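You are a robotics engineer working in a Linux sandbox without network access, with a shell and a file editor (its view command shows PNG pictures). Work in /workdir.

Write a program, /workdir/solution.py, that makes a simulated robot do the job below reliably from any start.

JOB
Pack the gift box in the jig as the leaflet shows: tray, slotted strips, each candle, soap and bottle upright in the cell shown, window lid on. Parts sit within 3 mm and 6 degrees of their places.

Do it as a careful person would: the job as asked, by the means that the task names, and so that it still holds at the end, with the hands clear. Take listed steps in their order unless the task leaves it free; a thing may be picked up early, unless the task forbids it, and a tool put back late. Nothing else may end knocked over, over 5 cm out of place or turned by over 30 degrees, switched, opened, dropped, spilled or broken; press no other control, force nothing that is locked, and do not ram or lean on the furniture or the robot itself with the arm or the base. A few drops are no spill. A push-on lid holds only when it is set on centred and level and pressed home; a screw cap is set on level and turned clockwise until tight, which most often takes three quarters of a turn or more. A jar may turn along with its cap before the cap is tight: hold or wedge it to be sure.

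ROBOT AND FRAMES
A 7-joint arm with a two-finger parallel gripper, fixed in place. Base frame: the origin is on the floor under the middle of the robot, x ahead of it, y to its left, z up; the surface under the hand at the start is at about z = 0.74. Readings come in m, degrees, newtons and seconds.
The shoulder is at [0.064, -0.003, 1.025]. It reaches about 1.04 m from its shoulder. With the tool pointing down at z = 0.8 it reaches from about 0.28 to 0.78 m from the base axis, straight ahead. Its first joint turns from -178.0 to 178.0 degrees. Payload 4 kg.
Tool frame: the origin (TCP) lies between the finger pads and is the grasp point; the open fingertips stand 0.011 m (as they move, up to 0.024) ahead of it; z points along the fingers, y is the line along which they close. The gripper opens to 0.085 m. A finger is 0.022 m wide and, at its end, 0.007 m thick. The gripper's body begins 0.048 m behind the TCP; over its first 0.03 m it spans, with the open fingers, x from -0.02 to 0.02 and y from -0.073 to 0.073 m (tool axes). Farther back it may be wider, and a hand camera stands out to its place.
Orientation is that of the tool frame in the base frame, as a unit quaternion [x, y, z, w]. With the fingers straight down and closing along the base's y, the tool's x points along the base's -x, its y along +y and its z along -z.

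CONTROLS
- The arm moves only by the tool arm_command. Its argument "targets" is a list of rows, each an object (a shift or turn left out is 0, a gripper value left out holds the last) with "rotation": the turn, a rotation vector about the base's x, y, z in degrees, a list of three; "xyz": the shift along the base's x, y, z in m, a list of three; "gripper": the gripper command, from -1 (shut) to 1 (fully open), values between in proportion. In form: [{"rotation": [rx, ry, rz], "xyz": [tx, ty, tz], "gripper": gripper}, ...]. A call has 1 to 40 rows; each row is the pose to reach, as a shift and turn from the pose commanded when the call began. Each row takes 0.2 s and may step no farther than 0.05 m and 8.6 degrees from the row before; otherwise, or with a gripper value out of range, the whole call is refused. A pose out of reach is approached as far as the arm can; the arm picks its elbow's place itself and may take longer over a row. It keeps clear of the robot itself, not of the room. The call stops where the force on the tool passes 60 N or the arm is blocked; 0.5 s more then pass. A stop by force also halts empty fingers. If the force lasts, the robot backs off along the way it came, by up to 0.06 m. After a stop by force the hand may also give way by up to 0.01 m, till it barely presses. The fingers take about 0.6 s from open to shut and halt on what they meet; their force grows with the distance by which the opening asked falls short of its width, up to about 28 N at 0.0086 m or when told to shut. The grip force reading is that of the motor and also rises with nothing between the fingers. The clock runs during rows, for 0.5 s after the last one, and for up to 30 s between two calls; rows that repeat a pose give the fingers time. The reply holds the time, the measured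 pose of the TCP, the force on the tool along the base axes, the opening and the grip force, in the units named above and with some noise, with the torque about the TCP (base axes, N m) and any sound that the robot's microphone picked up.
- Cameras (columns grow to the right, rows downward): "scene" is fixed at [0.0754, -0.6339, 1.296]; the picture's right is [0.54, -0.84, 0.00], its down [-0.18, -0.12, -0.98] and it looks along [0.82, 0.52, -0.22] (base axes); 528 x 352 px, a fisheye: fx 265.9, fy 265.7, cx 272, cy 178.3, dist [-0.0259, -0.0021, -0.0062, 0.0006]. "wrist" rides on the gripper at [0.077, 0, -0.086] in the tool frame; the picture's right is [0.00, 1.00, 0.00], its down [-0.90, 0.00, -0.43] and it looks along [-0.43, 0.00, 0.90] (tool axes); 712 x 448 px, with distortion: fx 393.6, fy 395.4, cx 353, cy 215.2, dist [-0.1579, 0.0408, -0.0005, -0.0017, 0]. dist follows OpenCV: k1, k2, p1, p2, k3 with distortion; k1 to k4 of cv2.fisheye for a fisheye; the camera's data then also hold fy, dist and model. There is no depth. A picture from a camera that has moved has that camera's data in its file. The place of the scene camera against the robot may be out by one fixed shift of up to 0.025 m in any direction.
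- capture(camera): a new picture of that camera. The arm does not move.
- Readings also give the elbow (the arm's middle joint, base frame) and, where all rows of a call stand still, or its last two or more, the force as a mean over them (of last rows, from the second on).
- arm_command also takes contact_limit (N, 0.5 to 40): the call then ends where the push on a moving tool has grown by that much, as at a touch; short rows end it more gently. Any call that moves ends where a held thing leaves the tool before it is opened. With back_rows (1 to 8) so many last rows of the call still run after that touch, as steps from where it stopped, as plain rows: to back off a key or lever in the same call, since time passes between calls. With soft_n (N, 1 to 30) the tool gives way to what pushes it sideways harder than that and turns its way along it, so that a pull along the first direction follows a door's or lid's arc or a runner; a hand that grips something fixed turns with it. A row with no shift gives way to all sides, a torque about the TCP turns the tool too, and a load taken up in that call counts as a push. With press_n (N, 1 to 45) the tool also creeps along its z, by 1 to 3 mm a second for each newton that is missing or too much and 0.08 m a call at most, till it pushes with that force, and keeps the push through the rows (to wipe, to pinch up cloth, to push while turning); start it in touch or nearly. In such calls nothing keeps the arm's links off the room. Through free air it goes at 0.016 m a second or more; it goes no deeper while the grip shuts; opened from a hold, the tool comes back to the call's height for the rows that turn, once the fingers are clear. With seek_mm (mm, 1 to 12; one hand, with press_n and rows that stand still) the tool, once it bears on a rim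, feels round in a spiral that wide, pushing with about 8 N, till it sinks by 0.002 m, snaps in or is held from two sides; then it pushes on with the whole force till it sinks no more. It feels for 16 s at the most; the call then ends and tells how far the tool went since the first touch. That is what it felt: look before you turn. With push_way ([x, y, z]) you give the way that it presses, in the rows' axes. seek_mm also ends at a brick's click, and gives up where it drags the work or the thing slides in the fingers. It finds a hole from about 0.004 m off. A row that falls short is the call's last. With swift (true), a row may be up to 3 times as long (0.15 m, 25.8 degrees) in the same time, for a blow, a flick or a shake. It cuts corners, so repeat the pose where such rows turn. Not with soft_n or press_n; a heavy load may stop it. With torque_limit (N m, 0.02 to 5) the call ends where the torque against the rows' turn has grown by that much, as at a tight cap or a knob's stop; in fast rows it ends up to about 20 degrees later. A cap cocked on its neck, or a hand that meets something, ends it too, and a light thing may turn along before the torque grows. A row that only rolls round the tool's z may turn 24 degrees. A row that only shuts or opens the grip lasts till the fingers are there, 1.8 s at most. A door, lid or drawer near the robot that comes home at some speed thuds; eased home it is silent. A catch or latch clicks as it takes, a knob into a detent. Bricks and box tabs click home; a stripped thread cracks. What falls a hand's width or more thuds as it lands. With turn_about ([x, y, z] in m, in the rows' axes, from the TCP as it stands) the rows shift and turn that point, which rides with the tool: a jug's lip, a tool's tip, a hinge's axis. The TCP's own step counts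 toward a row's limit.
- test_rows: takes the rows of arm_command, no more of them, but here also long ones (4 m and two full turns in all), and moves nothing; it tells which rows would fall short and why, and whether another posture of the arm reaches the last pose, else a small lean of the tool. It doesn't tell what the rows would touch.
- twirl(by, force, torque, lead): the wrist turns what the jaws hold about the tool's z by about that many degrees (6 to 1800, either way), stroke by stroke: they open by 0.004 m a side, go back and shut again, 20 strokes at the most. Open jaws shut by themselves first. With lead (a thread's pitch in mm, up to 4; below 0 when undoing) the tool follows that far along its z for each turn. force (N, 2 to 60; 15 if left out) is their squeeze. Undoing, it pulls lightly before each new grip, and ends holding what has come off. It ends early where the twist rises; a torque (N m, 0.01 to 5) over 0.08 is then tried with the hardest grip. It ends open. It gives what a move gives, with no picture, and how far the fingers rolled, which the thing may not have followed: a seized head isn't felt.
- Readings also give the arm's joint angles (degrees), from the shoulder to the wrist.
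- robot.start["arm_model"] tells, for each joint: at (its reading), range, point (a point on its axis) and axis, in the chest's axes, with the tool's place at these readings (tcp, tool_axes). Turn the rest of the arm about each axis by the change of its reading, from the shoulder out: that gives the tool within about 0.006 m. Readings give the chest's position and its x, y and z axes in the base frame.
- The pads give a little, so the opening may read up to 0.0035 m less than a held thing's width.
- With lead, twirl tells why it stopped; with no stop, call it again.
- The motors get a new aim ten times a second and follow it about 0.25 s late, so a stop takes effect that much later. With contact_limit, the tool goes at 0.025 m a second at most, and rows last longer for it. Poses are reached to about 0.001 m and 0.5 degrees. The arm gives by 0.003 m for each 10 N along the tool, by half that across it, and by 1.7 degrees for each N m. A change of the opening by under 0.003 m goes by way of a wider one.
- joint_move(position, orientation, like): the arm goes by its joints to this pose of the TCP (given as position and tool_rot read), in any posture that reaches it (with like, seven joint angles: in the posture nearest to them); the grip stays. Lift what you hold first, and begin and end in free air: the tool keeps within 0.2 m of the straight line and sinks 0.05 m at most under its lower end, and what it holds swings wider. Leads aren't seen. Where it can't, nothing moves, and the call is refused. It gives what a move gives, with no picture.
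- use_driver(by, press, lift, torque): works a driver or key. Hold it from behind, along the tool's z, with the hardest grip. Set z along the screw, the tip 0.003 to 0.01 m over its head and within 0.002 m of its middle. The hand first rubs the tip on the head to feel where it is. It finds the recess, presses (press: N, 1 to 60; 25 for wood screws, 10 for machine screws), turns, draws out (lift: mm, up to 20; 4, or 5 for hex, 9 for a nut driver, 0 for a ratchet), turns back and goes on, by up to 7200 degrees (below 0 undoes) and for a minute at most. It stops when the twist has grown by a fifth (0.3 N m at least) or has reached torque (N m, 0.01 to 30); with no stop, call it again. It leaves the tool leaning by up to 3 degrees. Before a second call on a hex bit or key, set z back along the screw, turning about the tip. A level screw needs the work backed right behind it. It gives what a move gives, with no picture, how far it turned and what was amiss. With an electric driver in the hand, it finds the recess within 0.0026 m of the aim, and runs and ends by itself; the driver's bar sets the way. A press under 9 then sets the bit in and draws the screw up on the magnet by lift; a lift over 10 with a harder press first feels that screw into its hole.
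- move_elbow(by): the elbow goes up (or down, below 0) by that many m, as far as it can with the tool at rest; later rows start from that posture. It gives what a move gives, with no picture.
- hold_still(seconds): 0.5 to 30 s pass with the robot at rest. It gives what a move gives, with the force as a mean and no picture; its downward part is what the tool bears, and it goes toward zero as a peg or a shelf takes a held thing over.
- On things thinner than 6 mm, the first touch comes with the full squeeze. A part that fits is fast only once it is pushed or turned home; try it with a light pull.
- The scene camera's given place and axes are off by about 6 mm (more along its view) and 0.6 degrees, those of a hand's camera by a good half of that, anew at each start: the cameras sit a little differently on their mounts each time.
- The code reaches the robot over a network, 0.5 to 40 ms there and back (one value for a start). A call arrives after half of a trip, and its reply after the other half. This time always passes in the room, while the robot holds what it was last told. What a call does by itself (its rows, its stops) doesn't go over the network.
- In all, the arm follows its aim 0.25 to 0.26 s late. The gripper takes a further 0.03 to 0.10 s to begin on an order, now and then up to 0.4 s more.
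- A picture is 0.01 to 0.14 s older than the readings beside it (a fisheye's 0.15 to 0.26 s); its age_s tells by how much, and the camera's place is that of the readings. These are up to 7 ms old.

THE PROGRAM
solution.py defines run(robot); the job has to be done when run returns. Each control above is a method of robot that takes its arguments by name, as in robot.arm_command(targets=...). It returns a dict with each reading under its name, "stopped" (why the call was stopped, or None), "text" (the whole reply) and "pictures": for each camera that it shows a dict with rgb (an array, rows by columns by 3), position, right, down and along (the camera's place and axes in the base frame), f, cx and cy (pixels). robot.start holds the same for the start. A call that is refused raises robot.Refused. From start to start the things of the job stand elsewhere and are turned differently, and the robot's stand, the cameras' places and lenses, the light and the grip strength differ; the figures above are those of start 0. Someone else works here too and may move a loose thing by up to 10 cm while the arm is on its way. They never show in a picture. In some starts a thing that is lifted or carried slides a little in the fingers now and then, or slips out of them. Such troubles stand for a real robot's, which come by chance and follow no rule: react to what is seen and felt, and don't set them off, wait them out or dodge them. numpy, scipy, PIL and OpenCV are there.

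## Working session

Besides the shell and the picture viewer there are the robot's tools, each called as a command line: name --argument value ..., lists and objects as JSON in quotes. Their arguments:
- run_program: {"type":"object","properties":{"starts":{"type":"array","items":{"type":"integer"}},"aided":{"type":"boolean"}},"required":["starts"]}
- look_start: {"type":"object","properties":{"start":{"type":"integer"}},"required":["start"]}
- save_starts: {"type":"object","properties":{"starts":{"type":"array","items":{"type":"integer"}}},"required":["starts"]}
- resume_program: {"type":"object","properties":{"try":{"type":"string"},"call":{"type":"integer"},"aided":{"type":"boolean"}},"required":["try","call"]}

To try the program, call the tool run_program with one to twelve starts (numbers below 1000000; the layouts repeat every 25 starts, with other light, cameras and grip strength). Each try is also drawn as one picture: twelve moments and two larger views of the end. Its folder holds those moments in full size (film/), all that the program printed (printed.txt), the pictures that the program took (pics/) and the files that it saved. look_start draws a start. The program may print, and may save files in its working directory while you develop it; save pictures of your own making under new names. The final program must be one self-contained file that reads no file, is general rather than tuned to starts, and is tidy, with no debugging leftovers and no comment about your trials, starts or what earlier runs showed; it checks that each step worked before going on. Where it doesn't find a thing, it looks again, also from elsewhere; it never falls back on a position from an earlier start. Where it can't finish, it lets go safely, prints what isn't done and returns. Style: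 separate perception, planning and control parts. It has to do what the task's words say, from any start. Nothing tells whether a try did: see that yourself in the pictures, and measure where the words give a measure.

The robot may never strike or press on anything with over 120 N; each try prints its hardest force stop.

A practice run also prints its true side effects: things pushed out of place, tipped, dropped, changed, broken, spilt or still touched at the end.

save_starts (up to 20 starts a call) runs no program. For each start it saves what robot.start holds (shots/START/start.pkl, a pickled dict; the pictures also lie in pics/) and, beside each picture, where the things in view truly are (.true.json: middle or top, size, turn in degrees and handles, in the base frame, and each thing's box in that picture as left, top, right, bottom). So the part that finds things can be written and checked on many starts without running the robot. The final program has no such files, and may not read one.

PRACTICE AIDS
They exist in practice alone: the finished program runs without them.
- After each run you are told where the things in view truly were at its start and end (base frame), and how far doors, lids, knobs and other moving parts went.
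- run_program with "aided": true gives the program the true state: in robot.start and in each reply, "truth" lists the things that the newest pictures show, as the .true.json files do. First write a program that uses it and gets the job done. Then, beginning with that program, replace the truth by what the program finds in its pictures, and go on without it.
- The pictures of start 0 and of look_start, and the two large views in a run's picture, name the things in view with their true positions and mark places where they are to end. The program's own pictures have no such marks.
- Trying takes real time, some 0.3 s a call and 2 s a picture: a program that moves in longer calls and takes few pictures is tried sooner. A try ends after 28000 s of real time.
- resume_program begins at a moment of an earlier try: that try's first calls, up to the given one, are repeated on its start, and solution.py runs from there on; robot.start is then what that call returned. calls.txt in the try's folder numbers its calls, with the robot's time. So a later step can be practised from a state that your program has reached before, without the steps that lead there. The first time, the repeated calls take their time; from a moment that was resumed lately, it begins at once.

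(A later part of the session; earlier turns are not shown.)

```bash
cd /workdir && wc -l src/*.py && cat src/00_head.py src/30_planning.py
```

```text
  157 src/00_head.py
  381 src/10_picture.py
  150 src/20_things.py
  196 src/25_goods.py
   39 src/27_parts.py
  266 src/30_planning.py
   89 src/40_control.py
  205 src/50_job.py
 1483 total
"""Pack a gift box: tray into the jig, slotted strips, twelve goods as the leaflet shows, lid on.

The file has four parts:
  perception  finds the things in the wrist camera's pictures and reads the leaflet,
  planning    chooses grasps and viewpoints that the arm reaches without touching anything,
  control     moves the arm and the gripper,
  the job     strings these together, checks every step and repeats what did not work.
Lengths are in metres, angles in degrees, and a pose is a 4 x 4 matrix in the base frame.
"""
from collections import namedtuple
from dataclasses import dataclass
from itertools import product

import cv2
import numpy as np
from scipy.spatial.transform import Rotation

MM = 0.001
X, Y, Z = np.eye(3)

# Every part has its origin in the middle of its underside and its x along its length;
# the jig has it on top of its board. Pairs are half a length and half a width.
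TABLE_HEIGHT = 0.74
MAT_THICKNESS = 6 * MM
PAD_THICKNESS = 14 * MM
JIG_HALF, JIG_THICKNESS, JIG_BEVEL = np.array([140.0, 110.0]) * MM, 14 * MM, 1.5 * MM
BLOCK_OUTER, BLOCK_HEIGHT = np.array([130.4, 100.8]) * MM, 11.8 * MM
BLOCK_HALF_LENGTH, BLOCK_SPREAD = 25 * MM, 70 * MM
TRAY_HALF, TRAY_STEP = np.array([113.5, 84.0]) * MM, 20 * MM
RIM_OUTER, RIM_INNER = np.array([110.0, 80.5]) * MM, np.array([104.5, 78.0]) * MM
TRAY_HEIGHT, TRAY_FLOOR = 40 * MM, 4 * MM
STRIP_LENGTH = {"long": 214 * MM, "short": 155 * MM}
STRIP_THICKNESS, STRIP_HEIGHT = 3 * MM, 36 * MM
STRIP_PITCH, STRIP_FOOT = 33 * MM, 4 * MM
CELL = 53 * MM
GOOD_RADIUS = 19 * MM
GOOD_HEIGHT = {"candle": 52 * MM, "soap": 54 * MM, "bottle": 60 * MM}
CAP_RADIUS, CAP_FOOT, BOTTLE_SHOULDER = 11 * MM, 43 * MM, 32 * MM
BOTTLE_LABEL, SOAP_BAND = (6.5 * MM, 29 * MM), (17 * MM, 37 * MM)
LID_HALF, LID_HEIGHT, LID_FRAME = np.array([114.5, 85.0]) * MM, 51 * MM, 12.2 * MM
RIBBON_HALF, KNOT_HALF, KNOT_HEIGHT = 6 * MM, 10 * MM, 15 * MM
BOW_HALF, BOW_HEIGHT = np.array([42.0, 10.0]) * MM, 19 * MM
HEIGHT = {"tray": TRAY_HEIGHT, "long": STRIP_HEIGHT, "short": STRIP_HEIGHT, "lid": LID_HEIGHT, **GOOD_HEIGHT}
LEAFLET_LEAN, LEAFLET_SIZE = 30.0, np.array([0.41, 0.31])
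PLAN_HALF, PLAN_CENTRE = np.array([41.0, 32.2]) * MM, np.array([310.0, 45.0]) * MM


class Trouble(Exception):
    """A step did not work."""


@dataclass(eq=False)
class Part:
    kind: str
    pose: np.ndarray

    @property
    def middle(self):
        return place(self.pose, Z * HEIGHT[self.kind] / 2)

    @property
    def top(self):
        return place(self.pose, Z * HEIGHT[self.kind])


# ======================================================================================
# Geometry
# ======================================================================================

def turn(vector):
    """Rotation matrix of a rotation vector in degrees."""
    return cv2.Rodrigues(np.radians(np.asarray(vector, float)))[0]


def turn_vector(matrix):
    return Rotation.from_matrix(matrix).as_rotvec(degrees=True)


def frame(position=(0, 0, 0), axes=np.eye(3)):
    pose = np.eye(4)
    pose[:3, :3], pose[:3, 3] = axes, position
    return pose


def flat(position, yaw=0.0):
    return frame(position, turn(Z * yaw))


def place(pose, points):
    """Points given in a pose's own frame, in the outer frame."""
    return np.asarray(points, float) @ pose[:3, :3].T + pose[:3, 3]


def local(pose, points):
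    """Points given in the outer frame, in a pose's own frame."""
    return (np.asarray(points, float) - pose[:3, 3]) @ pose[:3, :3]


def inverse(pose):
    return frame(local(pose, (0, 0, 0)), pose[:3, :3].T)


def shifted(pose, shift):
    return frame(pose[:3, 3] + shift, pose[:3, :3])


def swung(pose, point, vector):
    """A pose turned by a rotation vector about a point of the outer frame."""
    return frame(point, turn(vector)) @ shifted(pose, -np.asarray(point))


def norm(vectors):
    return np.linalg.norm(vectors, axis=-1)


def unit(vectors):
    return vectors / np.maximum(norm(vectors), 1e-12)[..., None]


def wrap(angle, period=360):
    return (angle + period / 2) % period - period / 2


def bearing(vector):
    return np.degrees(np.arctan2(vector[1], vector[0]))


def angle_between(a, b):
    return np.degrees(np.arccos(np.clip(unit(a) @ unit(b), -1, 1)))


def tilt(pose):
    return angle_between(pose[:3, 2], Z)


def pointing(position, axis, side=X):
    """A pose with its z along `axis` and its x as near to `side` as may be."""
    z = unit(np.asarray(axis, float))
    y = unit(np.cross(z, side if abs(z @ side) < 0.99 else Z))
    return frame(position, np.column_stack([np.cross(y, z), y, z]))


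def apart(a, b):
    """Distance and angle between two poses."""
    return norm(a[:3, 3] - b[:3, 3]), norm(turn_vector(a[:3, :3].T @ b[:3, :3]))


def blend(a, b, share):
    swing = turn_vector(b[:3, :3] @ a[:3, :3].T)
    return frame(a[:3, 3] + share * (b[:3, 3] - a[:3, 3]), turn(share * swing) @ a[:3, :3])


def fingertip(opening):
    """How far the fingertips stand ahead of the TCP; they move on an arc."""
    return np.sqrt(0.0575 ** 2 - (opening / 2 - 0.0057) ** 2) - 0.033


# ======================================================================================
# Planning: what the arm reaches, and the room that the hand and the things take up
# ======================================================================================

SHOULDER = np.array([0.06, 0.0, 1.025])
UPPER_ARM, FOREARM, WRIST_TO_TCP = 0.4208, 0.3143, 0.3095
LENS, SIGHT = np.array([0.077, 0.0, -0.086]), unit(np.array([-0.25, 0.0, 0.99]))
WIDE_OPEN, FINGER_HALF = 0.085, 11 * MM
HOVER, CRUISE_HEIGHT = 0.075, TABLE_HEIGHT + 0.085

# A box, or the cylinder within it, given by two corners in the frame `pose`.
Solid = namedtuple("Solid", "pose corners round", defaults=[False])


def hand_axes(heading, pitch=0.0):
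    """Fingers down and camera toward `heading`; a pitch below 0 leans the fingertips that way too."""
    return turn(Z * heading) @ turn(Y * pitch) @ turn(X * 180)


def raised(pose, height):
    return shifted(pose, Z * height)


def posture(tool):
    """The joint angles for a pose of the tool with the elbow up, and the distance from shoulder to wrist."""
    wrist = place(tool, -WRIST_TO_TCP * Z) - SHOULDER
    span = norm(wrist)
    elbow = np.arccos(np.clip((span ** 2 - UPPER_ARM ** 2 - FOREARM ** 2) / (2 * UPPER_ARM * FOREARM), -1, 1))
    lift = angle_between(wrist, Z) - bearing((UPPER_ARM + FOREARM * np.cos(elbow), FOREARM * np.sin(elbow)))
    hand = (turn(Z * bearing(wrist)) @ turn(Y * (lift + np.degrees(elbow)))).T @ tool[:3, :3]
    wrist_joints = -bearing(hand[:, 2]), angle_between(hand[:, 2], Z), bearing(hand[2])
    return np.array([bearing(wrist), lift, 0.0, np.degrees(elbow), *wrist_joints]), span


def reachable(tool, strict=True):
    """Plans are strict, so that there is room left for corrections."""
    joints, span = posture(tool)
    spare = 1.0 if strict else 0.0
    return (0.27 + 0.02 * spare < span < 0.728 - 0.012 * spare and abs(joints[4]) < 110 - 20 * spare
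            and 12 + 8 * spare < joints[5] < 114 - 5 * spare and abs(joints[6]) < 170 - 12 * spare)


def walls(inner, outer, height):
    ends = [np.array([(inner[0], -outer[1], 0), (outer[0], outer[1], height)]),
            np.array([(-outer[0], inner[1], 0), (outer[0], outer[1], height)])]
    return ends + [corners * (-1, -1, 1) for corners in ends]


BODY = {
    "tray": walls(RIM_INNER, TRAY_HALF, TRAY_HEIGHT) + [box(TRAY_HALF, 0, TRAY_FLOOR)],
    "lid": [box(LID_HALF, 0, LID_HEIGHT), box(BOW_HALF, LID_HEIGHT, LID_HEIGHT + BOW_HEIGHT)],
    "bottle": [box([GOOD_RADIUS] * 2, 0, CAP_FOOT - 4 * MM), box([CAP_RADIUS] * 2, 0, HEIGHT["bottle"])],
    **{kind: [box([GOOD_RADIUS] * 2, 0, HEIGHT[kind])] for kind in ("candle", "soap")},
    **{kind: [box((length / 2, STRIP_THICKNESS / 2), 0, STRIP_HEIGHT)] for kind, length in STRIP_LENGTH.items()},
}


def solids(part):
    return [Solid(part.pose, corners, part.kind in GOOD_HEIGHT) for corners in BODY[part.kind]]


def furniture(jig, plan):
    """The bench, the jig, the leaflet and the wall at the bench's left end."""
    fixed = [Solid(frame(), box((2, 2), 0, TABLE_HEIGHT))]
    if jig is not None:
        fixed += [Solid(jig, box(JIG_HALF, -JIG_THICKNESS, 0)), Solid(jig, np.array([(-1.5, -1, -1), (-0.58, 1, 1)]))]
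    if plan is not None:
        fixed.append(Solid(plan, np.array([(*-PLAN_CENTRE, -0.1), (*(LEAFLET_SIZE - PLAN_CENTRE), 0.005)])))
    return fixed


def distances(solid, points):
    half = np.abs(solid.corners[1] - solid.corners[0]) / 2
    own = np.abs(local(solid.pose, points) - solid.corners.mean(axis=0))
    over = np.stack([norm(own[..., :2]), own[..., 2]], axis=-1) - half[1:] if solid.round else own - half
    return norm(np.maximum(over, 0)) + np.minimum(over.max(axis=-1), 0)


def skin(corners, spacing):
    """Points all over the faces of a box."""
    ticks = [np.linspace(a, b, int(abs(b - a) / spacing) + 2) for a, b in corners.T]
    points = np.array(list(product(*ticks)))
    return points[np.any((points == corners[0]) | (points == corners[1]), axis=1)]


def part_skin(kind):
    points = np.concatenate([skin(corners, 0.015) for corners in BODY[kind]])
    if kind in GOOD_HEIGHT:
        points[:, :2] *= GOOD_RADIUS / np.maximum(norm(points[:, :2]), GOOD_RADIUS)[:, None]
    return points


def hand_skin(opening):
    face, tip = opening / 2, fingertip(opening)
    finger = np.concatenate([
        skin(np.array([(-FINGER_HALF, face, tip - 0.011), (FINGER_HALF, face + 0.007, tip)]), 0.007),
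        skin(np.array([(-FINGER_HALF, face, tip - 0.040), (FINGER_HALF, face + 0.014, tip - 0.011)]), 0.008),
        skin(np.array([(-0.019, face, -0.078), (0.019, face + 0.031, tip - 0.040)]), 0.014)])
    body = [skin(np.array(corners), 0.025) for corners in (
        [(-0.020, -0.045, -0.078), (0.020, 0.045, -0.048)],
        [(-0.072, -0.045, -0.125), (0.107, 0.045, -0.072)],
        [(-0.048, -0.048, -0.350), (0.082, 0.048, -0.125)])]
    return np.concatenate([finger, finger * (1, -1, 1)] + body)


def clearance(points, obstacles, enough):
    """The least distance from points to obstacles, or `enough` if it is more."""
    low, high = points.min(axis=0), points.max(axis=0)
    least = enough
    for solid in obstacles:
        if distances(solid, (low + high) / 2) < norm(high - low) / 2 + least:
            least = min(least, distances(solid, points).min())
    return least


# ======================================================================================
# Planning: paths and viewpoints
# ======================================================================================

ROW_SHIFT, ROW_TURN = 0.045, 7.8


def eased(rows):
    """Shares of the way for a move that takes so many rows at full speed, with a soft start and end."""
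    count = int(rows) + 1
    while True:
        speeds = np.minimum(1, np.minimum(np.arange(count) + 1, count - np.arange(count)) / 2.5)
        if speeds.sum() >= rows:
            return np.cumsum(speeds) / speeds.sum()
        count += 1


def straight(start, goal):
    shift, swing = apart(start, goal)
    return [blend(start, goal, share) for share in eased(max(shift / ROW_SHIFT, swing / ROW_TURN))]


def polar(tool):
    """Bearing and distance from the arm's first axis, height, heading against the bearing, pitch and roll."""
    offset = tool[:3, 3] - SHOULDER
    heading, pitch, roll = Rotation.from_matrix(tool[:3, :3] @ turn(X * 180)).as_euler("ZYX", degrees=True)
    return np.array([bearing(offset), norm(offset[:2]), tool[2, 3], wrap(heading - bearing(offset)), pitch, roll])


def from_polar(values):
    azimuth, radius, height, spin, pitch, roll = values
    position = SHOULDER * (1, 1, 0) + turn(Z * azimuth) @ (radius, 0, height)
    return frame(position, hand_axes(azimuth + spin, pitch) @ turn(X * roll))


def arc(start, goal):
    """A path round the arm's first axis, on which the wrist never winds past its stop."""
    first, change = polar(start), polar(goal) - polar(start)
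    probes = [from_polar(first + share * change) for share in np.linspace(0, 1, 9)]
    rows = 8 * np.max([np.divide(apart(a, b), (ROW_SHIFT, ROW_TURN)) for a, b in zip(probes, probes[1:])])
    return [from_polar(first + share * change) for share in eased(rows)]


def route(start, goal, points, obstacles):
    """A path up, over and down for a hand whose surface, with its load, is `points`."""
    def aloft(tool, height):
        return raised(tool, max(0.0, height - place(tool, points)[:, 2].min()))

    def drawn_in(tool, radius):
        values = polar(tool)
        return from_polar([values[0], min(values[1], radius), *values[2:]])

    for radius, extra in sorted(product((9, 0.62, 0.55, 0.48), (0, 0.02, 0.05, 0.12)), key=lambda way: way[1] - min(way[0], 0.7)):
        first, last = aloft(start, CRUISE_HEIGHT + extra), aloft(goal, CRUISE_HEIGHT + extra)
        stops = [first, drawn_in(first, radius), drawn_in(last, radius), last]
        over = [pose for a, b in zip(stops, stops[1:]) if not np.allclose(a, b, atol=1e-4) for pose in arc(a, b)]
        room = min(0.008, *(0.8 * clearance(place(end, points), obstacles, 1.0) for end in (first, last)))
        if room > 0.003 and all(reachable(pose, strict=False) for pose in over) and \
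                all(clearance(place(pose, points), obstacles, room) >= room for pose in over):
            up, down = (straight(a, b) if abs(a[2, 3] - b[2, 3]) > 0.1 * MM else [] for a, b in ((start, first), (last, goal)))
            return up + over + down
    raise Trouble("there is no free path")


def viewpoint(target, distance, obstacles, spin=0.0, pitch=-20.0, lean=0.0):
    """A pose from which the camera sees `target`; `lean` tips its gaze away from the robot."""
    azimuth, points = bearing(target - SHOULDER), hand_skin(WIDE_OPEN)
    for extra in sorted(range(-40, 41, 5), key=abs):
        axes = turn(Z * azimuth) @ turn(Y * -(lean + extra)) @ hand_axes(spin, pitch)
        tool = frame(target - axes @ (LENS + SIGHT * distance), axes)
        if reachable(tool) and clearance(place(tool, points), obstacles, 0.02) >= 0.02:
            return tool
    raise Trouble("there is no place to look from")


# ======================================================================================
# Planning: grasps
# ======================================================================================

# The tool's pose in the part's frame, the width between the pads when they hold it,
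# the openings for taking it and for letting it go, and how much this grip is disliked.
Grip = namedtuple("Grip", "tool width approach release cost")
OVERHANG = 68 * MM  # of a wall or strip beyond the fingers, so that its end is in the picture


def pinch(point, heading, pitch, depth, width):
    """The tool aimed at a point on top of a part, with the lowest corner of its fingers `depth` below it."""
    axes, angle = hand_axes(heading, pitch), np.radians(pitch)
    ahead = (depth - FINGER_HALF * abs(np.sin(angle))) / np.cos(angle)
    return frame(point + axes[:, 2] * (ahead - fingertip(width)), axes)


def grips(kind):
    top = Z * HEIGHT[kind]
    if kind == "tray":
        middle, width = (RIM_OUTER + RIM_INNER) / 2, RIM_OUTER - RIM_INNER
        spots = [((RIM_OUTER[0] - OVERHANG, side * middle[1], 0), 0, width[1], 0.0) for side in (-1, 1)]
        spots += [((side * middle[0], RIM_OUTER[1] - OVERHANG, 0), 90, width[0], 1.5) for side in (-1, 1)]
        return [Grip(pinch(top + spot, heading, pitch, 18 * MM, w), w, 0.022, 0.016, cost + abs(pitch) / 15)
                for spot, heading, w, cost in spots for pitch in range(-30, 31, 10)]
    if kind in STRIP_LENGTH:
        spot = top + X * (STRIP_LENGTH[kind] / 2 - OVERHANG)
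        return [Grip(pinch(spot, 0, pitch, 21 * MM, STRIP_THICKNESS), STRIP_THICKNESS, 0.018, 0.014, abs(pitch) / 10)
                for pitch in range(-30, 21, 5)]
    if kind == "lid":
        return [Grip(pinch(top + KNOT_HEIGHT * Z, 0, pitch, KNOT_HEIGHT - 2 * MM, 2 * KNOT_HALF), 2 * KNOT_HALF, 0.045, 0.04, abs(pitch) / 15)
                for pitch in range(-40, 31, 10)]
    width = 2 * (CAP_RADIUS if kind == "bottle" else GOOD_RADIUS)
    depth = min(15 * MM, HEIGHT[kind] + TRAY_FLOOR - TRAY_HEIGHT - 2 * MM)
    return [Grip(pinch(top, 0, pitch, depth, width), width, width + 0.018, width + 0.008, abs(pitch + 3) / 15)
            for pitch in (0, -10, 10, -20, 20, -30, 30, -45, 45)]


def likenesses(part):
    """The poses in which a part looks the same as it does now."""
    poses = [part.pose @ flat((0, 0, 0), yaw) for yaw in range(0, 360, 15 if part.kind in GOOD_HEIGHT else 180)]
    if part.kind == "soap" and tilt(part.pose) > 50:
        poses += [pose @ frame(Z * HEIGHT["soap"], turn(X * 180)) for pose in poses]
    return poses


def easiest(part, tool_in_part, opening, obstacles, near, strict=True):
    """Of a part's likenesses, the one for which the hand is best placed: (cost, pose), or (inf, None)."""
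    points, options = hand_skin(opening), []
    for pose in likenesses(part):
        tool = pose @ tool_in_part
        if tool[2, 2] < -0.5 and reachable(tool, strict) and reachable(raised(tool, HOVER), strict):
            spin = polar(tool)[3]
            options.append((abs(spin - polar(near)[3]) / 200 + (spin / 150) ** 4, pose))
    best = np.inf, None
    for cost, pose in sorted(options, key=lambda option: option[0]):
        if cost < best[0]:
            hand = place(pose @ tool_in_part, points)
            room = clearance(hand, obstacles, 6 * MM)
            if room > 0.3 * MM and cost + (6 - room / MM) ** 2 / 8 < best[0]:
                best = cost + (6 - room / MM) ** 2 / 8, pose
    return best


def choose_grip(part, goal, obstacles, near):
    """The grip that suits a part both where it is and at its goal, and the likeness that it refers to."""
    best = np.inf, None, None
    for grip in sorted(grips(part.kind), key=lambda grip: grip.cost):
        if grip.cost < best[0]:
            taking, pose = easiest(part, grip.tool, grip.approach, obstacles, near)
            if grip.cost + taking < best[0]:
                leaving, _ = easiest(Part(part.kind, goal), grip.tool, grip.release, obstacles, pose @ grip.tool)
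                best = min(best, (grip.cost + taking + leaving, grip, pose), key=lambda option: option[0])
    return best[1:]
```

```bash
cd /workdir && cat src/40_control.py src/50_job.py
```

```text
# ======================================================================================
# Control
# ======================================================================================

class Hand:
    """Moves the arm and the gripper, and keeps the latest readings."""

    def __init__(self, robot):
        self.robot, self.camera = robot, Camera()
        self._read(robot.start)
        self.aim = self.pose
        self.tool_in_camera = inverse(camera_pose(robot.start["pictures"]["wrist"])) @ self.pose

    def _read(self, reply):
        self.pose = frame(reply["position"], Rotation.from_quat(reply["tool_rot"]).as_matrix())
        self.opening, self.force, self.moment = reply["gripper_width"], np.array(reply["wrist_force"]), np.array(reply["moment"])
        self.joints, self.stopped = np.array(reply["joint angles"]), reply["stopped"]

    def _call(self, control, **arguments):
        try:
            reply = getattr(self.robot, control)(**arguments)
        except self.robot.Refused as refusal:
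            raise Trouble(f"the robot refused: {refusal}") from refusal
        if "position" in reply:
            self._read(reply)
        return reply

    def look(self):
        data = self._call("capture", camera="wrist")["pictures"]["wrist"]
        self.pose = camera_pose(data) @ self.tool_in_camera
        return Picture(data, self.camera, self.pose, self.opening)

    def follow(self, path, opening=None, **options):
        """Pass through poses, one row each. Returns whether the robot got to the end."""
        while path:
            rows = []
            for pose in path[:40]:
                swing = turn_vector(pose[:3, :3] @ self.aim[:3, :3].T)
                if norm(swing) > 165:
                    break
                rows.append({"xyz": (pose[:3, 3] - self.aim[:3, 3]).tolist(), "rotation": swing.tolist()})
                if opening is not None:
                    rows[-1]["gripper"] = float(np.clip(2 * opening / WIDE_OPEN - 1, -1, 1))
            self._call("arm_command", targets=rows, **options)
            self.aim, path = path[len(rows) - 1], path[len(rows):]
            if self.stopped or apart(self.pose, self.aim)[0] > 8 * MM:
                self.aim = self.pose
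                return False
        return True

    def move(self, path, opening=None):
        if not self.follow(path, opening):
            raise Trouble(f"a move ended early ({self.stopped})")

    def go(self, goal, opening=None):
        self.move(straight(self.aim, goal), opening)

    def settle(self, goal, within=0.9 * MM):
        """The arm wanders a little while it moves; take that out by small steps."""
        for _ in range(4):
            shift, swing = apart(self.pose, goal)
            if shift < within and swing < 0.5:
                break
            self.aim = self.pose
            self.go(goal)
        self.aim = self.pose

    def feel(self, goal, force, step=3 * MM):
        """Move slowly toward a pose until something pushes back. Returns the distance that was left."""
        shift, swing = apart(self.aim, goal)
        count = int(np.ceil(max(shift / step, swing / 1.5, 1)))
        self.follow([blend(self.aim, goal, (k + 1) / count) for k in range(count)], contact_limit=force)
        return apart(self.pose, goal)[0]

    def press(self, path, way, force):
        """Follow a path while pushing another way with a steady force."""
        self.follow(path, press_n=force, push_way=list(map(float, way)))
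        self.aim = self.pose

    def grip(self, opening):
        self.follow([self.aim], opening)

    def swing_to(self, tool):
        """Go to a pose by the joints, with the elbow up."""
        self._call("joint_move", position=tool[:3, 3].tolist(), like=posture(tool)[0].tolist(),
                   orientation=Rotation.from_matrix(tool[:3, :3]).as_quat().tolist())
        self.aim = self.pose


# ======================================================================================
# The job
# ======================================================================================

ATTEMPTS = 5
DIP, DIP_ANGLE = 10 * MM, 6.0


class Job:
    """Keeps what is known about the bench, and packs the box step by step."""

    def __init__(self, robot):
        self.hand = Hand(robot)
        self.jig = self.plan = self.layout = self.tray = self.lid = None
        self.strips, self.goods = [], []
        self.held = self.in_hand = self.grip = None

    # ---- getting about

    def obstacles(self, but=None):
        parts = [part for part in [self.tray, self.lid] + self.strips + self.goods if part not in (None, but, self.held)]
        return furniture(self.jig, self.plan) + [solid for part in parts for solid in solids(part)]

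    def travel(self, goal, opening=None, but=None):
        points = hand_skin(max(opening or 0, self.hand.opening))
        if self.held:
            points = np.concatenate([points, place(self.in_hand, part_skin(self.held.kind))])
        self.hand.move(route(self.hand.aim, goal, points, self.obstacles(but)), opening)

    def view(self, target, distance, **way):
        self.travel(viewpoint(target, distance, self.obstacles(), **way), WIDE_OPEN)
        return self.hand.look()

    def view_bench(self, x, y, distance, **way):
        return self.view(place(self.jig, (x, y, 0)), distance, **way)

    # ---- looking round

    def survey(self):
        self.locate_jig()
        self.read_leaflet()
        self.locate_rack_and_lid()
        self.locate_tray_and_goods()

    def locate_jig(self):
        for azimuth in (30, 0, 60, 15, 45):
            self.hand.swing_to(from_polar((azimuth, 0.58, 1.15, 0, -25, 0)))
            pictures = [self.hand.look()]
            self.jig = find_jig(pictures)
            if self.jig is None:
                continue
            pictures += [self.view_bench(0, 0, 0.36, spin=spin, pitch=pitch) for spin, pitch in ((80, 12), (0, -25), (-80, 12))]
            fit = calibrate_on_jig(self.jig, pictures)
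            if fit.support > 0.5:
                self.jig = fit.pose
                return
        raise Trouble("the jig was not found")

    def read_leaflet(self):
        for x, distance, spin in ((0.11, 0.29, -80), (0.06, 0.30, -50), (0.16, 0.27, -100), (0.1, 0.36, 0)):
            pictures = [self.view(place(self.jig, (x, 0.23, 0.025)), distance, spin=spin, pitch=-15, lean=30)]
            self.plan = find_plan(pictures, self.jig)
            self.layout = self.plan is not None and read_plan(pictures, self.plan)
            if self.layout:
                return
        raise Trouble("the leaflet could not be read")

    def locate_rack_and_lid(self):
        for shift in (0.0, 0.05, -0.05):
            pictures = [self.view_bench(-0.33, y + shift, distance) for y, distance in ((0.17, 0.45), (-0.06, 0.33))]
            rack, lid = find_rack(pictures, self.jig), find_lid(pictures, place(self.jig, (-0.33, 0.15, 0)), 0.25)
            if rack and lid:
                self.strips, self.lid = [Part(kind, pose) for kind, pose in zip(RACK, rack)], Part("lid", lid.pose)
                return
        raise Trouble("the strips or the lid were not found")

    def locate_tray_and_goods(self):
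        pictures = []
        for shift in (0.0, 0.06, -0.06):
            for x, y in ((0.04, -0.07), (0.14, 0.12), (0.38, 0.10), (0.36, -0.07)):
                pictures.append(self.view_bench(x + shift, y - shift / 2, 0.44))
            tray = find_tray(pictures, place(self.jig, (0.3, 0.1, 0)), 0.3)
            self.goods = find_goods(pictures, place(self.jig, (0.18, -0.02, 0)), 0.45)
            if tray and len(self.goods) >= len(self.layout):
                break
        if not tray:
            raise Trouble("the tray was not found")
        self.tray = Part("tray", tray.pose)

    def spot(self, part):
        """Look for a part from where the hand is. Returns whether it is still about where it was."""
        pose = refit(part, [self.hand.look()])
        if pose is None:
            self.seek(part)
            return False
        before = Part(part.kind, part.pose)
        part.pose = min(likenesses(Part(part.kind, pose)), key=lambda like: apart(like, before.pose)[1])
        shift, swing = apart(part.pose, before.pose)
        return shift < 12 * MM and swing < 15

    def seek(self, part):
        raise Trouble(f"the {part.kind} was not found")

    # ---- taking and letting go

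    def pick(self, part, goal):
        for _ in range(ATTEMPTS):
            grip, pose = choose_grip(part, goal, self.obstacles(but=part), self.hand.aim)
            if grip is None:
                raise Trouble(f"there is no way to grasp the {part.kind}")
            part.pose = pose
            self.travel(raised(pose @ grip.tool, HOVER), grip.approach)
            if self.spot(part):
                break
        else:
            raise Trouble(f"the {part.kind} could not be approached")
        tool = part.pose @ grip.tool
        self.hand.go(raised(tool, 0.028))
        if self.hand.feel(tool, 4.0, step=5 * MM) > 5 * MM:
            raise Trouble(f"the fingers met something on their way to the {part.kind}")
        self.hand.settle(tool, 1.6 * MM)
        slip = local(tool, self.hand.pose[:3, 3]) * (1, 0, 1)
        self.hand.grip(0.0)
        self.held, self.in_hand, self.grip = part, shifted(inverse(grip.tool), -slip), grip
        if not -5 * MM < self.hand.opening - grip.width < 3 * MM:
            raise Trouble(f"the fingers missed the {part.kind}")

    def inspect(self):
        """See how the held part sits between the fingers."""
        self.held.pose = self.hand.pose @ self.in_hand
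        pose = refit_held(self.held, self.hand.look())
        if pose is None:
            raise Trouble(f"the {self.held.kind} is not in the hand")
        self.held.pose, self.in_hand = pose, inverse(self.hand.pose) @ pose

    def carrying(self, pose):
        """The pose of the tool that brings the held part to a pose."""
        return pose @ inverse(self.in_hand)

    def carry(self, goal):
        """Bring the held part over its goal. Returns the likeness of the goal that it is to take."""
        _, goal = easiest(Part(self.held.kind, goal), inverse(self.in_hand), self.grip.release, self.obstacles(), self.hand.aim, strict=False)
        if goal is None:
            raise Trouble(f"the hand cannot bring the {self.held.kind} to its place")
        self.travel(self.carrying(raised(goal, HOVER)))
        self.inspect()
        return goal

    def release(self):
        self.hand.grip(self.grip.release)
        self.held.pose, self.held = self.hand.pose @ self.in_hand, None
        self.hand.go(raised(self.hand.aim, HOVER))

    # ---- the steps

    def pack_tray(self):
        self.pick(self.tray, self.jig)
        goal = self.carry(self.jig)
        above = self.carrying(raised(goal, BLOCK_HEIGHT + 5 * MM))
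        self.hand.go(above)
        self.hand.settle(above)
        self.hand.feel(self.carrying(raised(goal, -3 * MM)), 6.0, step=8 * MM)
        self.release()
        self.measure_tray()

    def measure_tray(self):
        self.tray.pose = refit(self.tray, [self.view_bench(0, 0, 0.26, spin=polar(self.hand.aim)[3])])
        self.tray.pose = min(likenesses(self.tray), key=lambda pose: apart(pose, self.jig)[1])

    def pack_strip(self, strip, seat):
        self.pick(strip, self.tray.pose @ seat)
        goal = self.carry(self.tray.pose @ seat)
        self.slot_in(goal)
        self.release()
        self.measure_tray()

    def slot_in(self, goal):
        """Dip one end of the held strip, keep it against the wall, lower the other end and push both home."""
        hand, along, across = self.hand, goal[:3, 0], goal[:3, 1]
        end = X * STRIP_LENGTH[self.held.kind] / 2
        dipped = shifted(goal, Z * (TRAY_HEIGHT - TRAY_FLOOR - DIP) - along * 1.7 * MM)
        tipped = self.carrying(swung(dipped, place(dipped, end), across * DIP_ANGLE))
        hand.go(raised(tipped, DIP + 4 * MM))
        hand.settle(raised(tipped, DIP + 4 * MM))
        if hand.feel(tipped, 2.5, step=7 * MM) > 3 * MM:
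            raise Trouble("the strip's first end missed its place")
        hand.press([hand.aim] * 2, along, 3.0)
        rim = place(hand.aim @ self.in_hand, end + Z * DIP)
        hand.press([swung(hand.aim, rim, -across * DIP_ANGLE * share) for share in np.linspace(0.1, 1, 7)], along, 3.0)
        if abs(local(goal, (hand.pose @ self.in_hand)[:3, 3])[0]) > 4.5 * MM or abs(hand.moment @ across) > 0.13:
            raise Trouble("the strip's second end missed its place")
        home = self.carrying(goal)
        hand.feel(shifted(hand.aim, -along * 0.7 * MM + Z * (home[2, 3] - hand.aim[2, 3] - 4 * MM)), 12.0, step=5 * MM)
        if hand.pose[2, 3] > home[2, 3] + 3 * MM:
            raise Trouble("the strip did not go down")


def run(robot):
    job = Job(robot)
    job.survey()
    job.pack_tray()
    for index, y in ((4, 0.5), (3, -0.5)):
        job.pack_strip(job.strips[index], frame((0, y * CELL, TRAY_FLOOR)))
    for index, x in ((0, -1), (1, 0), (2, 1)):
        job.pack_strip(job.strips[index], flat((x * CELL, 0, TRAY_FLOOR), 90))
```

```bash
cd /workdir && cat dev.py lg.sh res.py ed.py dv.py mock.py build.py; cat exp/slot.py
```

```text
import pickle as _pk, time as _tm, traceback as _tb, sys as _sys
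np.set_printoptions(precision=4, suppress=True, linewidth=200)
_LOG, _SHOTS, _T0 = [], [], _tm.time()
def ps(T): return 'None' if T is None else f'{(T[:3,3]*1000).round(1)} yaw {bearing(T[:3,0]):.2f} lean {turn_vector(T[:3,:3]@turn(Z*-bearing(T[:3,0])))[:2].round(2)}'
def log(*a):
    _LOG.append(__import__('re').sub(r'\[ +', '[', __import__('re').sub(r'(?<=\S) +', ' ', ' '.join(map(str, a)))))
    with open('log.txt', 'a') as f: f.write(_LOG[-1] + '\n')
def _stack():
    return '>'.join(f.name for f in _tb.extract_stack() if f.name in _NAMES)
_call0, _N = Hand._call, [0]
def _call(self, control, **k):
    r = _call0(self, control, **k); _N[0] += 1
    if control == 'capture':
        c = dict(r['pictures']['wrist']); T = camera_pose(c) @ self.tool_in_camera; c.update(tag=_stack(), tp=T[:3,3], tR=T[:3,:3], w=self.opening, truth=r.get('truth'), call=_N[0], mount=self.camera.mount.copy())
        _SHOTS.append(c); log(f'#{_N[0]} PIC {len(_SHOTS)-1} {_stack()}')
    else:
        e = ''
        if control == 'arm_command':
            row = k['targets'][-1]; want = frame(self.aim[:3,3] + row['xyz'], turn(row['rotation']) @ self.aim[:3,:3])
            e = f'n{len(k["targets"])} e{(local(want,self.pose[:3,3])*1000).round(1)} {apart(self.pose,want)[1]:.2f}'
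        log(f'#{_N[0]} t{r["time"]:.0f} {_stack()} {e} p{(self.pose[:3,3]*1000).round(1)} F{(self.force@self.pose[:3,:3]).round(1)} M{(self.moment@self.pose[:3,:3]).round(2)} w{self.opening*1000:.1f} q3 {self.joints[2]:.0f}', ('STOP ' + str(self.stopped).replace('the force on the tool changed by as much as was asked; the commanded pose now lies on the row\'s line, as far along as the tool got','touch')) if self.stopped else '', [l for l in r['text'].split('\n') if 'sound' in l or 'hear' in l] or '')
    return r
Hand._call = _call
_NAMES = {n for c in (Job, Hand) for n in vars(c)} - {'_call', 'follow', 'move', 'look', 'view_bench', 'survey', 'view', 'go'}
_fit0 = fit_edges
_FITS = []
def fit_edges(guess, outline, pictures, reach, slack, calibrate=False):
    f = _fit0(guess, outline, pictures, reach, slack, calibrate); _FITS.append(f); return f
def _wrap(name):
    f0 = globals()[name]
    def f(part, *a, **k):
        n = len(_FITS); r = f0(part, *a, **k)
        d = '' if r is None else f'moved {(local(part.pose, r[:3,3])*1000).round(1)} {turn_vector(part.pose[:3,:3].T@r[:3,:3]).round(1)}'
        _SHOTS[-1].setdefault('fits', []).append((part.kind, part.pose.copy(), r))
        log('   ', name, part.kind, ps(r), d, [(round(x.support, 2), x.count) for x in _FITS[n:]]); return r
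    globals()[name] = f
for _n in ('refit', 'refit_held'): _wrap(_n)
_init0, _JOB = Job.__init__, []
def _init(self, robot): _init0(self, robot); _JOB.append(self)
Job.__init__ = _init
_tinit = Trouble.__init__
def _trouble(self, *a): _tinit(self, *a); log('TROUBLE', *a, _stack())
Trouble.__init__ = _trouble
def _state():
    j = _JOB[0]
    pk = lambda p: None if p is None else (p.kind, p.pose)
    return dict(jig=j.jig, plan=j.plan, layout=j.layout, tray=pk(j.tray), lid=pk(j.lid), strips=[pk(p) for p in j.strips], goods=[pk(p) for p in j.goods], mount=j.hand.camera.mount, cast=j.hand.camera.cast)
def checkpoint(name):
    _pk.dump(dict(_state(), call=_N[0]), open(f'state_{name}.pkl', 'wb')); log('CHECKPOINT', name, _N[0], 'real', round(_tm.time() - _T0))
def restore(job, s):
    un = lambda p: None if p is None else Part(p[0], np.array(p[1]))
    job.jig, job.plan, job.layout = np.array(s['jig']), np.array(s['plan']), s['layout']
    job.tray, job.lid, job.strips, job.goods = un(s['tray']), un(s['lid']), [un(p) for p in s['strips']], [un(p) for p in s['goods']]
    job.hand.camera.mount, job.hand.camera.cast = np.array(s['mount']), np.array(s['cast'])
def _mark(name):
    f0 = getattr(Job, name)
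    def f(self, *a, **k):
        r = f0(self, *a, **k); checkpoint(f'{name}{_N[0]}'); return r
    setattr(Job, name, f)
for _n in vars(Job).copy():
    if _n == 'survey' or _n.startswith('pack_'): _mark(_n)
_main = run
def run(robot):
    try: _main(robot)
    except Exception: log(_tb.format_exc()); print(_tb.format_exc()[-600:])
    finally:
        _pk.dump(_SHOTS, open('shots.pkl', 'wb'))
        if _JOB: checkpoint('end')
#!/bin/bash
# lg.sh RUN START FROMPATTERN N
sed -n "/$3/,\$p" /workdir/runs/$1_start$2/log.txt | sed 's/pack_//' | grep -v "${5:-ZZZ}" | cut -c1-200 | head -${4:-60}
"res.py RUN START CHECKPOINTNAME body.py : body defines go(job)"
import sys,glob,pickle,numpy as np,build
run,start,name,body=sys.argv[1:5]
f=sorted(glob.glob(f'runs/{int(run):03d}_start{start}/state_{name}*.pkl'))[0]; s=pickle.load(open(f,'rb'))
def L(x):
    if isinstance(x,np.ndarray): return x.tolist()
    if isinstance(x,dict): return {k:L(v) for k,v in x.items()}
    if isinstance(x,(list,tuple)): return [L(v) for v in x]
    return x
src=build.core()+'\n\n'+open('dev.py').read()+'\n'+open(body).read()+f'''
_STATE={L(s)!r}
class _R:
    def __init__(s,r):
        s._r=r; s.start=dict(r.arm_command(targets=[{{}}])); s.start['pictures']=r.capture(camera='wrist')['pictures']
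    def __getattr__(s,n): return getattr(s._r,n)
def _main(robot):
    job=Job(_R(robot)); restore(job,_STATE); _N[0]=_STATE['call']+2; go(job)
'''
open('solution.py','w').write(src); compile(src,'s','exec'); print('try',f.split('/')[1],'call',s['call'])
def sub(f,*pairs):
    s=open(f).read()
    for a,b in zip(pairs[::2],pairs[1::2]):
        assert a in s,(f,a)
        s=s.replace(a,b)
    open(f,'w').write(s)
def between(f,a,b,new):
    s=open(f).read(); i=s.index(a); j=len(s) if b is None else s.index(b,i+1); open(f,'w').write(s[:i]+new+s[j:])
H,P,T,G,K,L,C,J=['/workdir/src/'+n for n in ('00_head.py','10_picture.py','20_things.py','25_goods.py','27_parts.py','30_planning.py','40_control.py','50_job.py')]
import build,os,pickle,time
open('/workdir/core.py','w').write(build.core())
from core import *
import core
from data import *
np.set_printoptions(precision=4,suppress=True,linewidth=170)
def pics(S,cam=None):
    cam=cam or Camera(); out=[]
    for s in S:
        p=Picture(s,cam,frame(s['tp'],s['tR']),s['w']); p.tag=s['tag']; out.append(p)
    return out
def show(p,items=(),sc=1,mask=False,gain=1.3):
    im=cv2.resize(np.clip(p.rgb[...,::-1]*gain,0,255).astype(np.uint8),None,fx=sc,fy=sc,interpolation=cv2.INTER_CUBIC)
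    if mask:
        cs,_=cv2.findContours(cv2.resize(p.free.astype(np.uint8),None,fx=sc,fy=sc,interpolation=0),cv2.RETR_LIST,cv2.CHAIN_APPROX_SIMPLE); cv2.drawContours(im,cs,-1,(255,255,0))
    for pose,outline in items:
        for e in outline(local(pose,p.eye)):
            if not len(e.points): continue
            for u,v in p.project(place(pose,e.points)):
                if 0<=u<712 and 0<=v<448: cv2.circle(im,(int(((u+.5)*sc-.5)*16),int(((v+.5)*sc-.5)*16)),14,(0,255,255) if e.look=='bright' else (255,255,0),-1,cv2.LINE_AA,4)
    return im
def crop(im,p,X,r,sc=1):
    u,v=(p.project(np.array(X))*sc).astype(int); r=int(r*sc)
    return cv2.getRectSubPix(im,(2*r,2*r),(float(u),float(v)))
def scene(k):
    P=pics(survey(k)); f=f'/workdir/v/cal{k}.pkl'
    if os.path.exists(f): P[0].camera.mount,jig=pickle.load(open(f,'rb'))
    else:
        jig=calibrate_on_jig(find_jig(P[:1]),[p for p in P if p.tag in('first','jig')]).pose; pickle.dump((P[0].camera.mount,jig),open(f,'wb'))
    return P,jig
def ps(T): return f'{T[:3,3].round(4)} yaw {bearing(T[:3,0]):.2f} tilt {tilt(T):.2f}'
def dimfit(cases,deform,names,reach=0.002,pslack=None,prior=0.002):
    "cases: (pose,outline,pictures); deform(own,d)"
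    n=len(names); N=np.eye(n)/prior**2; g=np.zeros(n); med=[]
    for pose,outline,P in cases:
        M=[(p,match_edges(p,pose,outline(local(pose,p.eye)),reach)) for p in P]; M=[(p,x) for p,x in M if x]
        if not M: continue
        def res(v):
            T=nudged(pose,v[:6]); return np.concatenate([((p.project(place(T,deform(own,v[6:])))-px)*nn).sum(1)[ok] for p,(own,px,nn,ok) in M])
        v=np.zeros(6+n); r=res(v); J=np.column_stack([(res(v+1e-6*e)-r)/1e-6 for e in np.eye(6+n)]); w=1/(1+(r/0.8)**2)
        A=J.T@(J*w[:,None]); b=J.T@(w*r); A[:6,:6]+=np.diag(1/(pslack if pslack is not None else slack(5,5,5,3,3,3))**2); Ai=np.linalg.inv(A[:6,:6])
        N+=A[6:,6:]-A[6:,:6]@Ai@A[:6,6:]; g+=b[6:]-A[6:,:6]@Ai@b[:6]; med.append(np.median(np.abs(r)))
    C=np.linalg.inv(N); d=-C@g
    print(' '.join(f'{a} {x*1e3:+.2f}±{e*1e3:.2f}' for a,x,e in zip(names,d,np.sqrt(np.diag(C)))),'med',np.median(med).round(2)); return d
def sheet(run,idx,start=None,cols=2,sc=1.0,out='v/a.png',draw=True):
    S=load(run,start); ims=[]
    for i in idx:
        s=S[i]; cam=Camera(); cam.mount=s['mount']; p=Picture(s,cam,frame(s['tp'],s['tR']),s['w'])
        it=[(r if r is not None else g,outline_of(k)) for k,g,r in s.get('fits',[])] if draw else []
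        ims.append(lab(show(p,it),f'{i} {s["tag"]}'))
    mont(ims,out,cols,sc)
def state(run,name='end',start=None): return pickle.load(open(glob.glob(rdir(run,start)+f'/state_{name}*.pkl')[0],'rb'))
"kinematic mock: checks planning and code paths, with perception replaced by the surveyed poses"
import build,sys,pickle,types,time
src=build.core(); open('core.py','w').write(src)
import core
from core import *
import dv
def world(k):
    import os
    f=f'v/world{k}.pkl'
    if not os.path.exists(f):
        P,jig=dv.scene(k); alias={'left':'lid','mid':'goods','right':'goods','side':'goods'}; tag=lambda *t:[p for p in P if alias.get(p.tag,p.tag) in t]
        W=dict(jig=jig,plan=find_plan(tag('leaf'),jig),rack=find_rack(tag('strips','lid'),jig),lid=find_lid(tag('lid','strips'),place(jig,(-.33,.15,0)),.25).pose,
               tray=find_tray(tag('goods'),place(jig,(.3,.1,0)),.3).pose,goods=[(g.kind,g.pose) for g in find_goods(tag('goods'),place(jig,(.18,-.02,0)),.45)])
        W['layout']=read_plan(tag('leaf'),W['plan']); pickle.dump(W,open(f,'wb'))
    return pickle.load(open(f,'rb'))
if __name__=='__main__':
    for k in range(25):
        W=world(k); L=local(W['jig'],W['lid'][:3,3]); o=W['lid'][:3,3]-SHOULDER
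        print(k,len(W['goods']),W['layout'] is not None,W['rack'] is not None,'lid r',norm(o[:2]).round(3),'rel yaw',round(wrap(bearing(W['lid'][:3,0])-bearing(o),180)),'in jig',L.round(3),round(wrap(bearing(W['lid'][:3,0])-bearing(W['jig'][:3,0]),180)),'tilt',tilt(W['lid']).round(1),'robot',local(W['jig'],SHOULDER)[:2].round(2))
import glob,sys
def core(): return ''.join(open(f).read() for f in sorted(glob.glob('/workdir/src/[0-9]*.py'))).rstrip()+'\n'
if __name__=='__main__':
    s=core(); open('/workdir/core.py','w').write(s)
    if len(sys.argv)>1:
        open('/workdir/solution.py','w').write(s+''.join('\n\n'+open(f).read() for f in sys.argv[1:] if f!='final'))
def truth_of(name):
    return [(t['centre'],t['yaw'],t['tilt'],t['foot_top_z']) for t in _SHOTS[-1]['truth'] if name in t['name']]
def go(job):
    strip=job.strips[4]; seat=frame((0,.5*CELL,TRAY_FLOOR)); hand=job.hand
    job.pick(strip, job.tray.pose@seat); goal=job.carry(job.tray.pose@seat)
    along, across = goal[:3, 0], goal[:3, 1]; end = X * STRIP_LENGTH[strip.kind] / 2
    def st(n):
        P=hand.pose@job.in_hand; e=local(job.jig,place(P,end))*1000
        log('==',n,'end',(abs(e[0])).round(1),e[1].round(1),e[2].round(1),'F',(hand.force@hand.pose[:3,:3]).round(1),'M',(hand.moment@hand.pose[:3,:3]).round(2),(hand.stopped or '')[:40])
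    for k,(inb,lat,soft) in enumerate([(3.5,1.5,1),(3.5,-1.5,1),(1.5,0,1),(1.5,1.5,0),(3.5,0,0),(1.5,-1.5,0)]):
        log('== TRY',inb,lat,soft)
        dipped = shifted(goal, Z * (TRAY_HEIGHT - TRAY_FLOOR - DIP) - along * inb * MM+across*lat*MM)
        tipped = job.carrying(swung(dipped, place(dipped, end), across * DIP_ANGLE))
        hand.go(raised(tipped, DIP + 4 * MM)); hand.settle(raised(tipped, DIP + 4 * MM))
        hand.feel(tipped, 2.5, step=7 * MM); st('dip')
        hand.press([hand.aim] * 2, along, 2.0); st('press')
        hand.press([shifted(hand.aim,across*s*MM) for s in (1.2,2.4,3,1.5,0,-1.5,-3,-1.5,0,0)], along, 2.0); st('wiggle')
        rim = place(hand.aim @ job.in_hand, end + Z * DIP)
        hand.press([swung(hand.aim, rim, -across * DIP_ANGLE * share) for share in np.linspace(0.1, 1, 7)], along, 2.0); st('level')
        home = job.carrying(goal)
        if abs(hand.moment@across)<0.3:
            hand.go(shifted(hand.aim,-along*1.6*MM)); st('back')
            tgt=shifted(hand.aim, Z * (home[2, 3] - hand.aim[2, 3] - 3 * MM))
            if soft: hand.follow([blend(hand.aim,tgt,s) for s in np.linspace(.1,1,8)],soft_n=1); hand.aim=hand.pose
            else: hand.feel(tgt, 12.0, step=5 * MM)
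            st('home')
        hand.look(); log('==',truth_of('tray'),truth_of('long'))
        hand.go(raised(hand.aim,.05)); hand.look(); log('==',truth_of('tray'),truth_of('long'),ps(hand.pose@job.in_hand))
```

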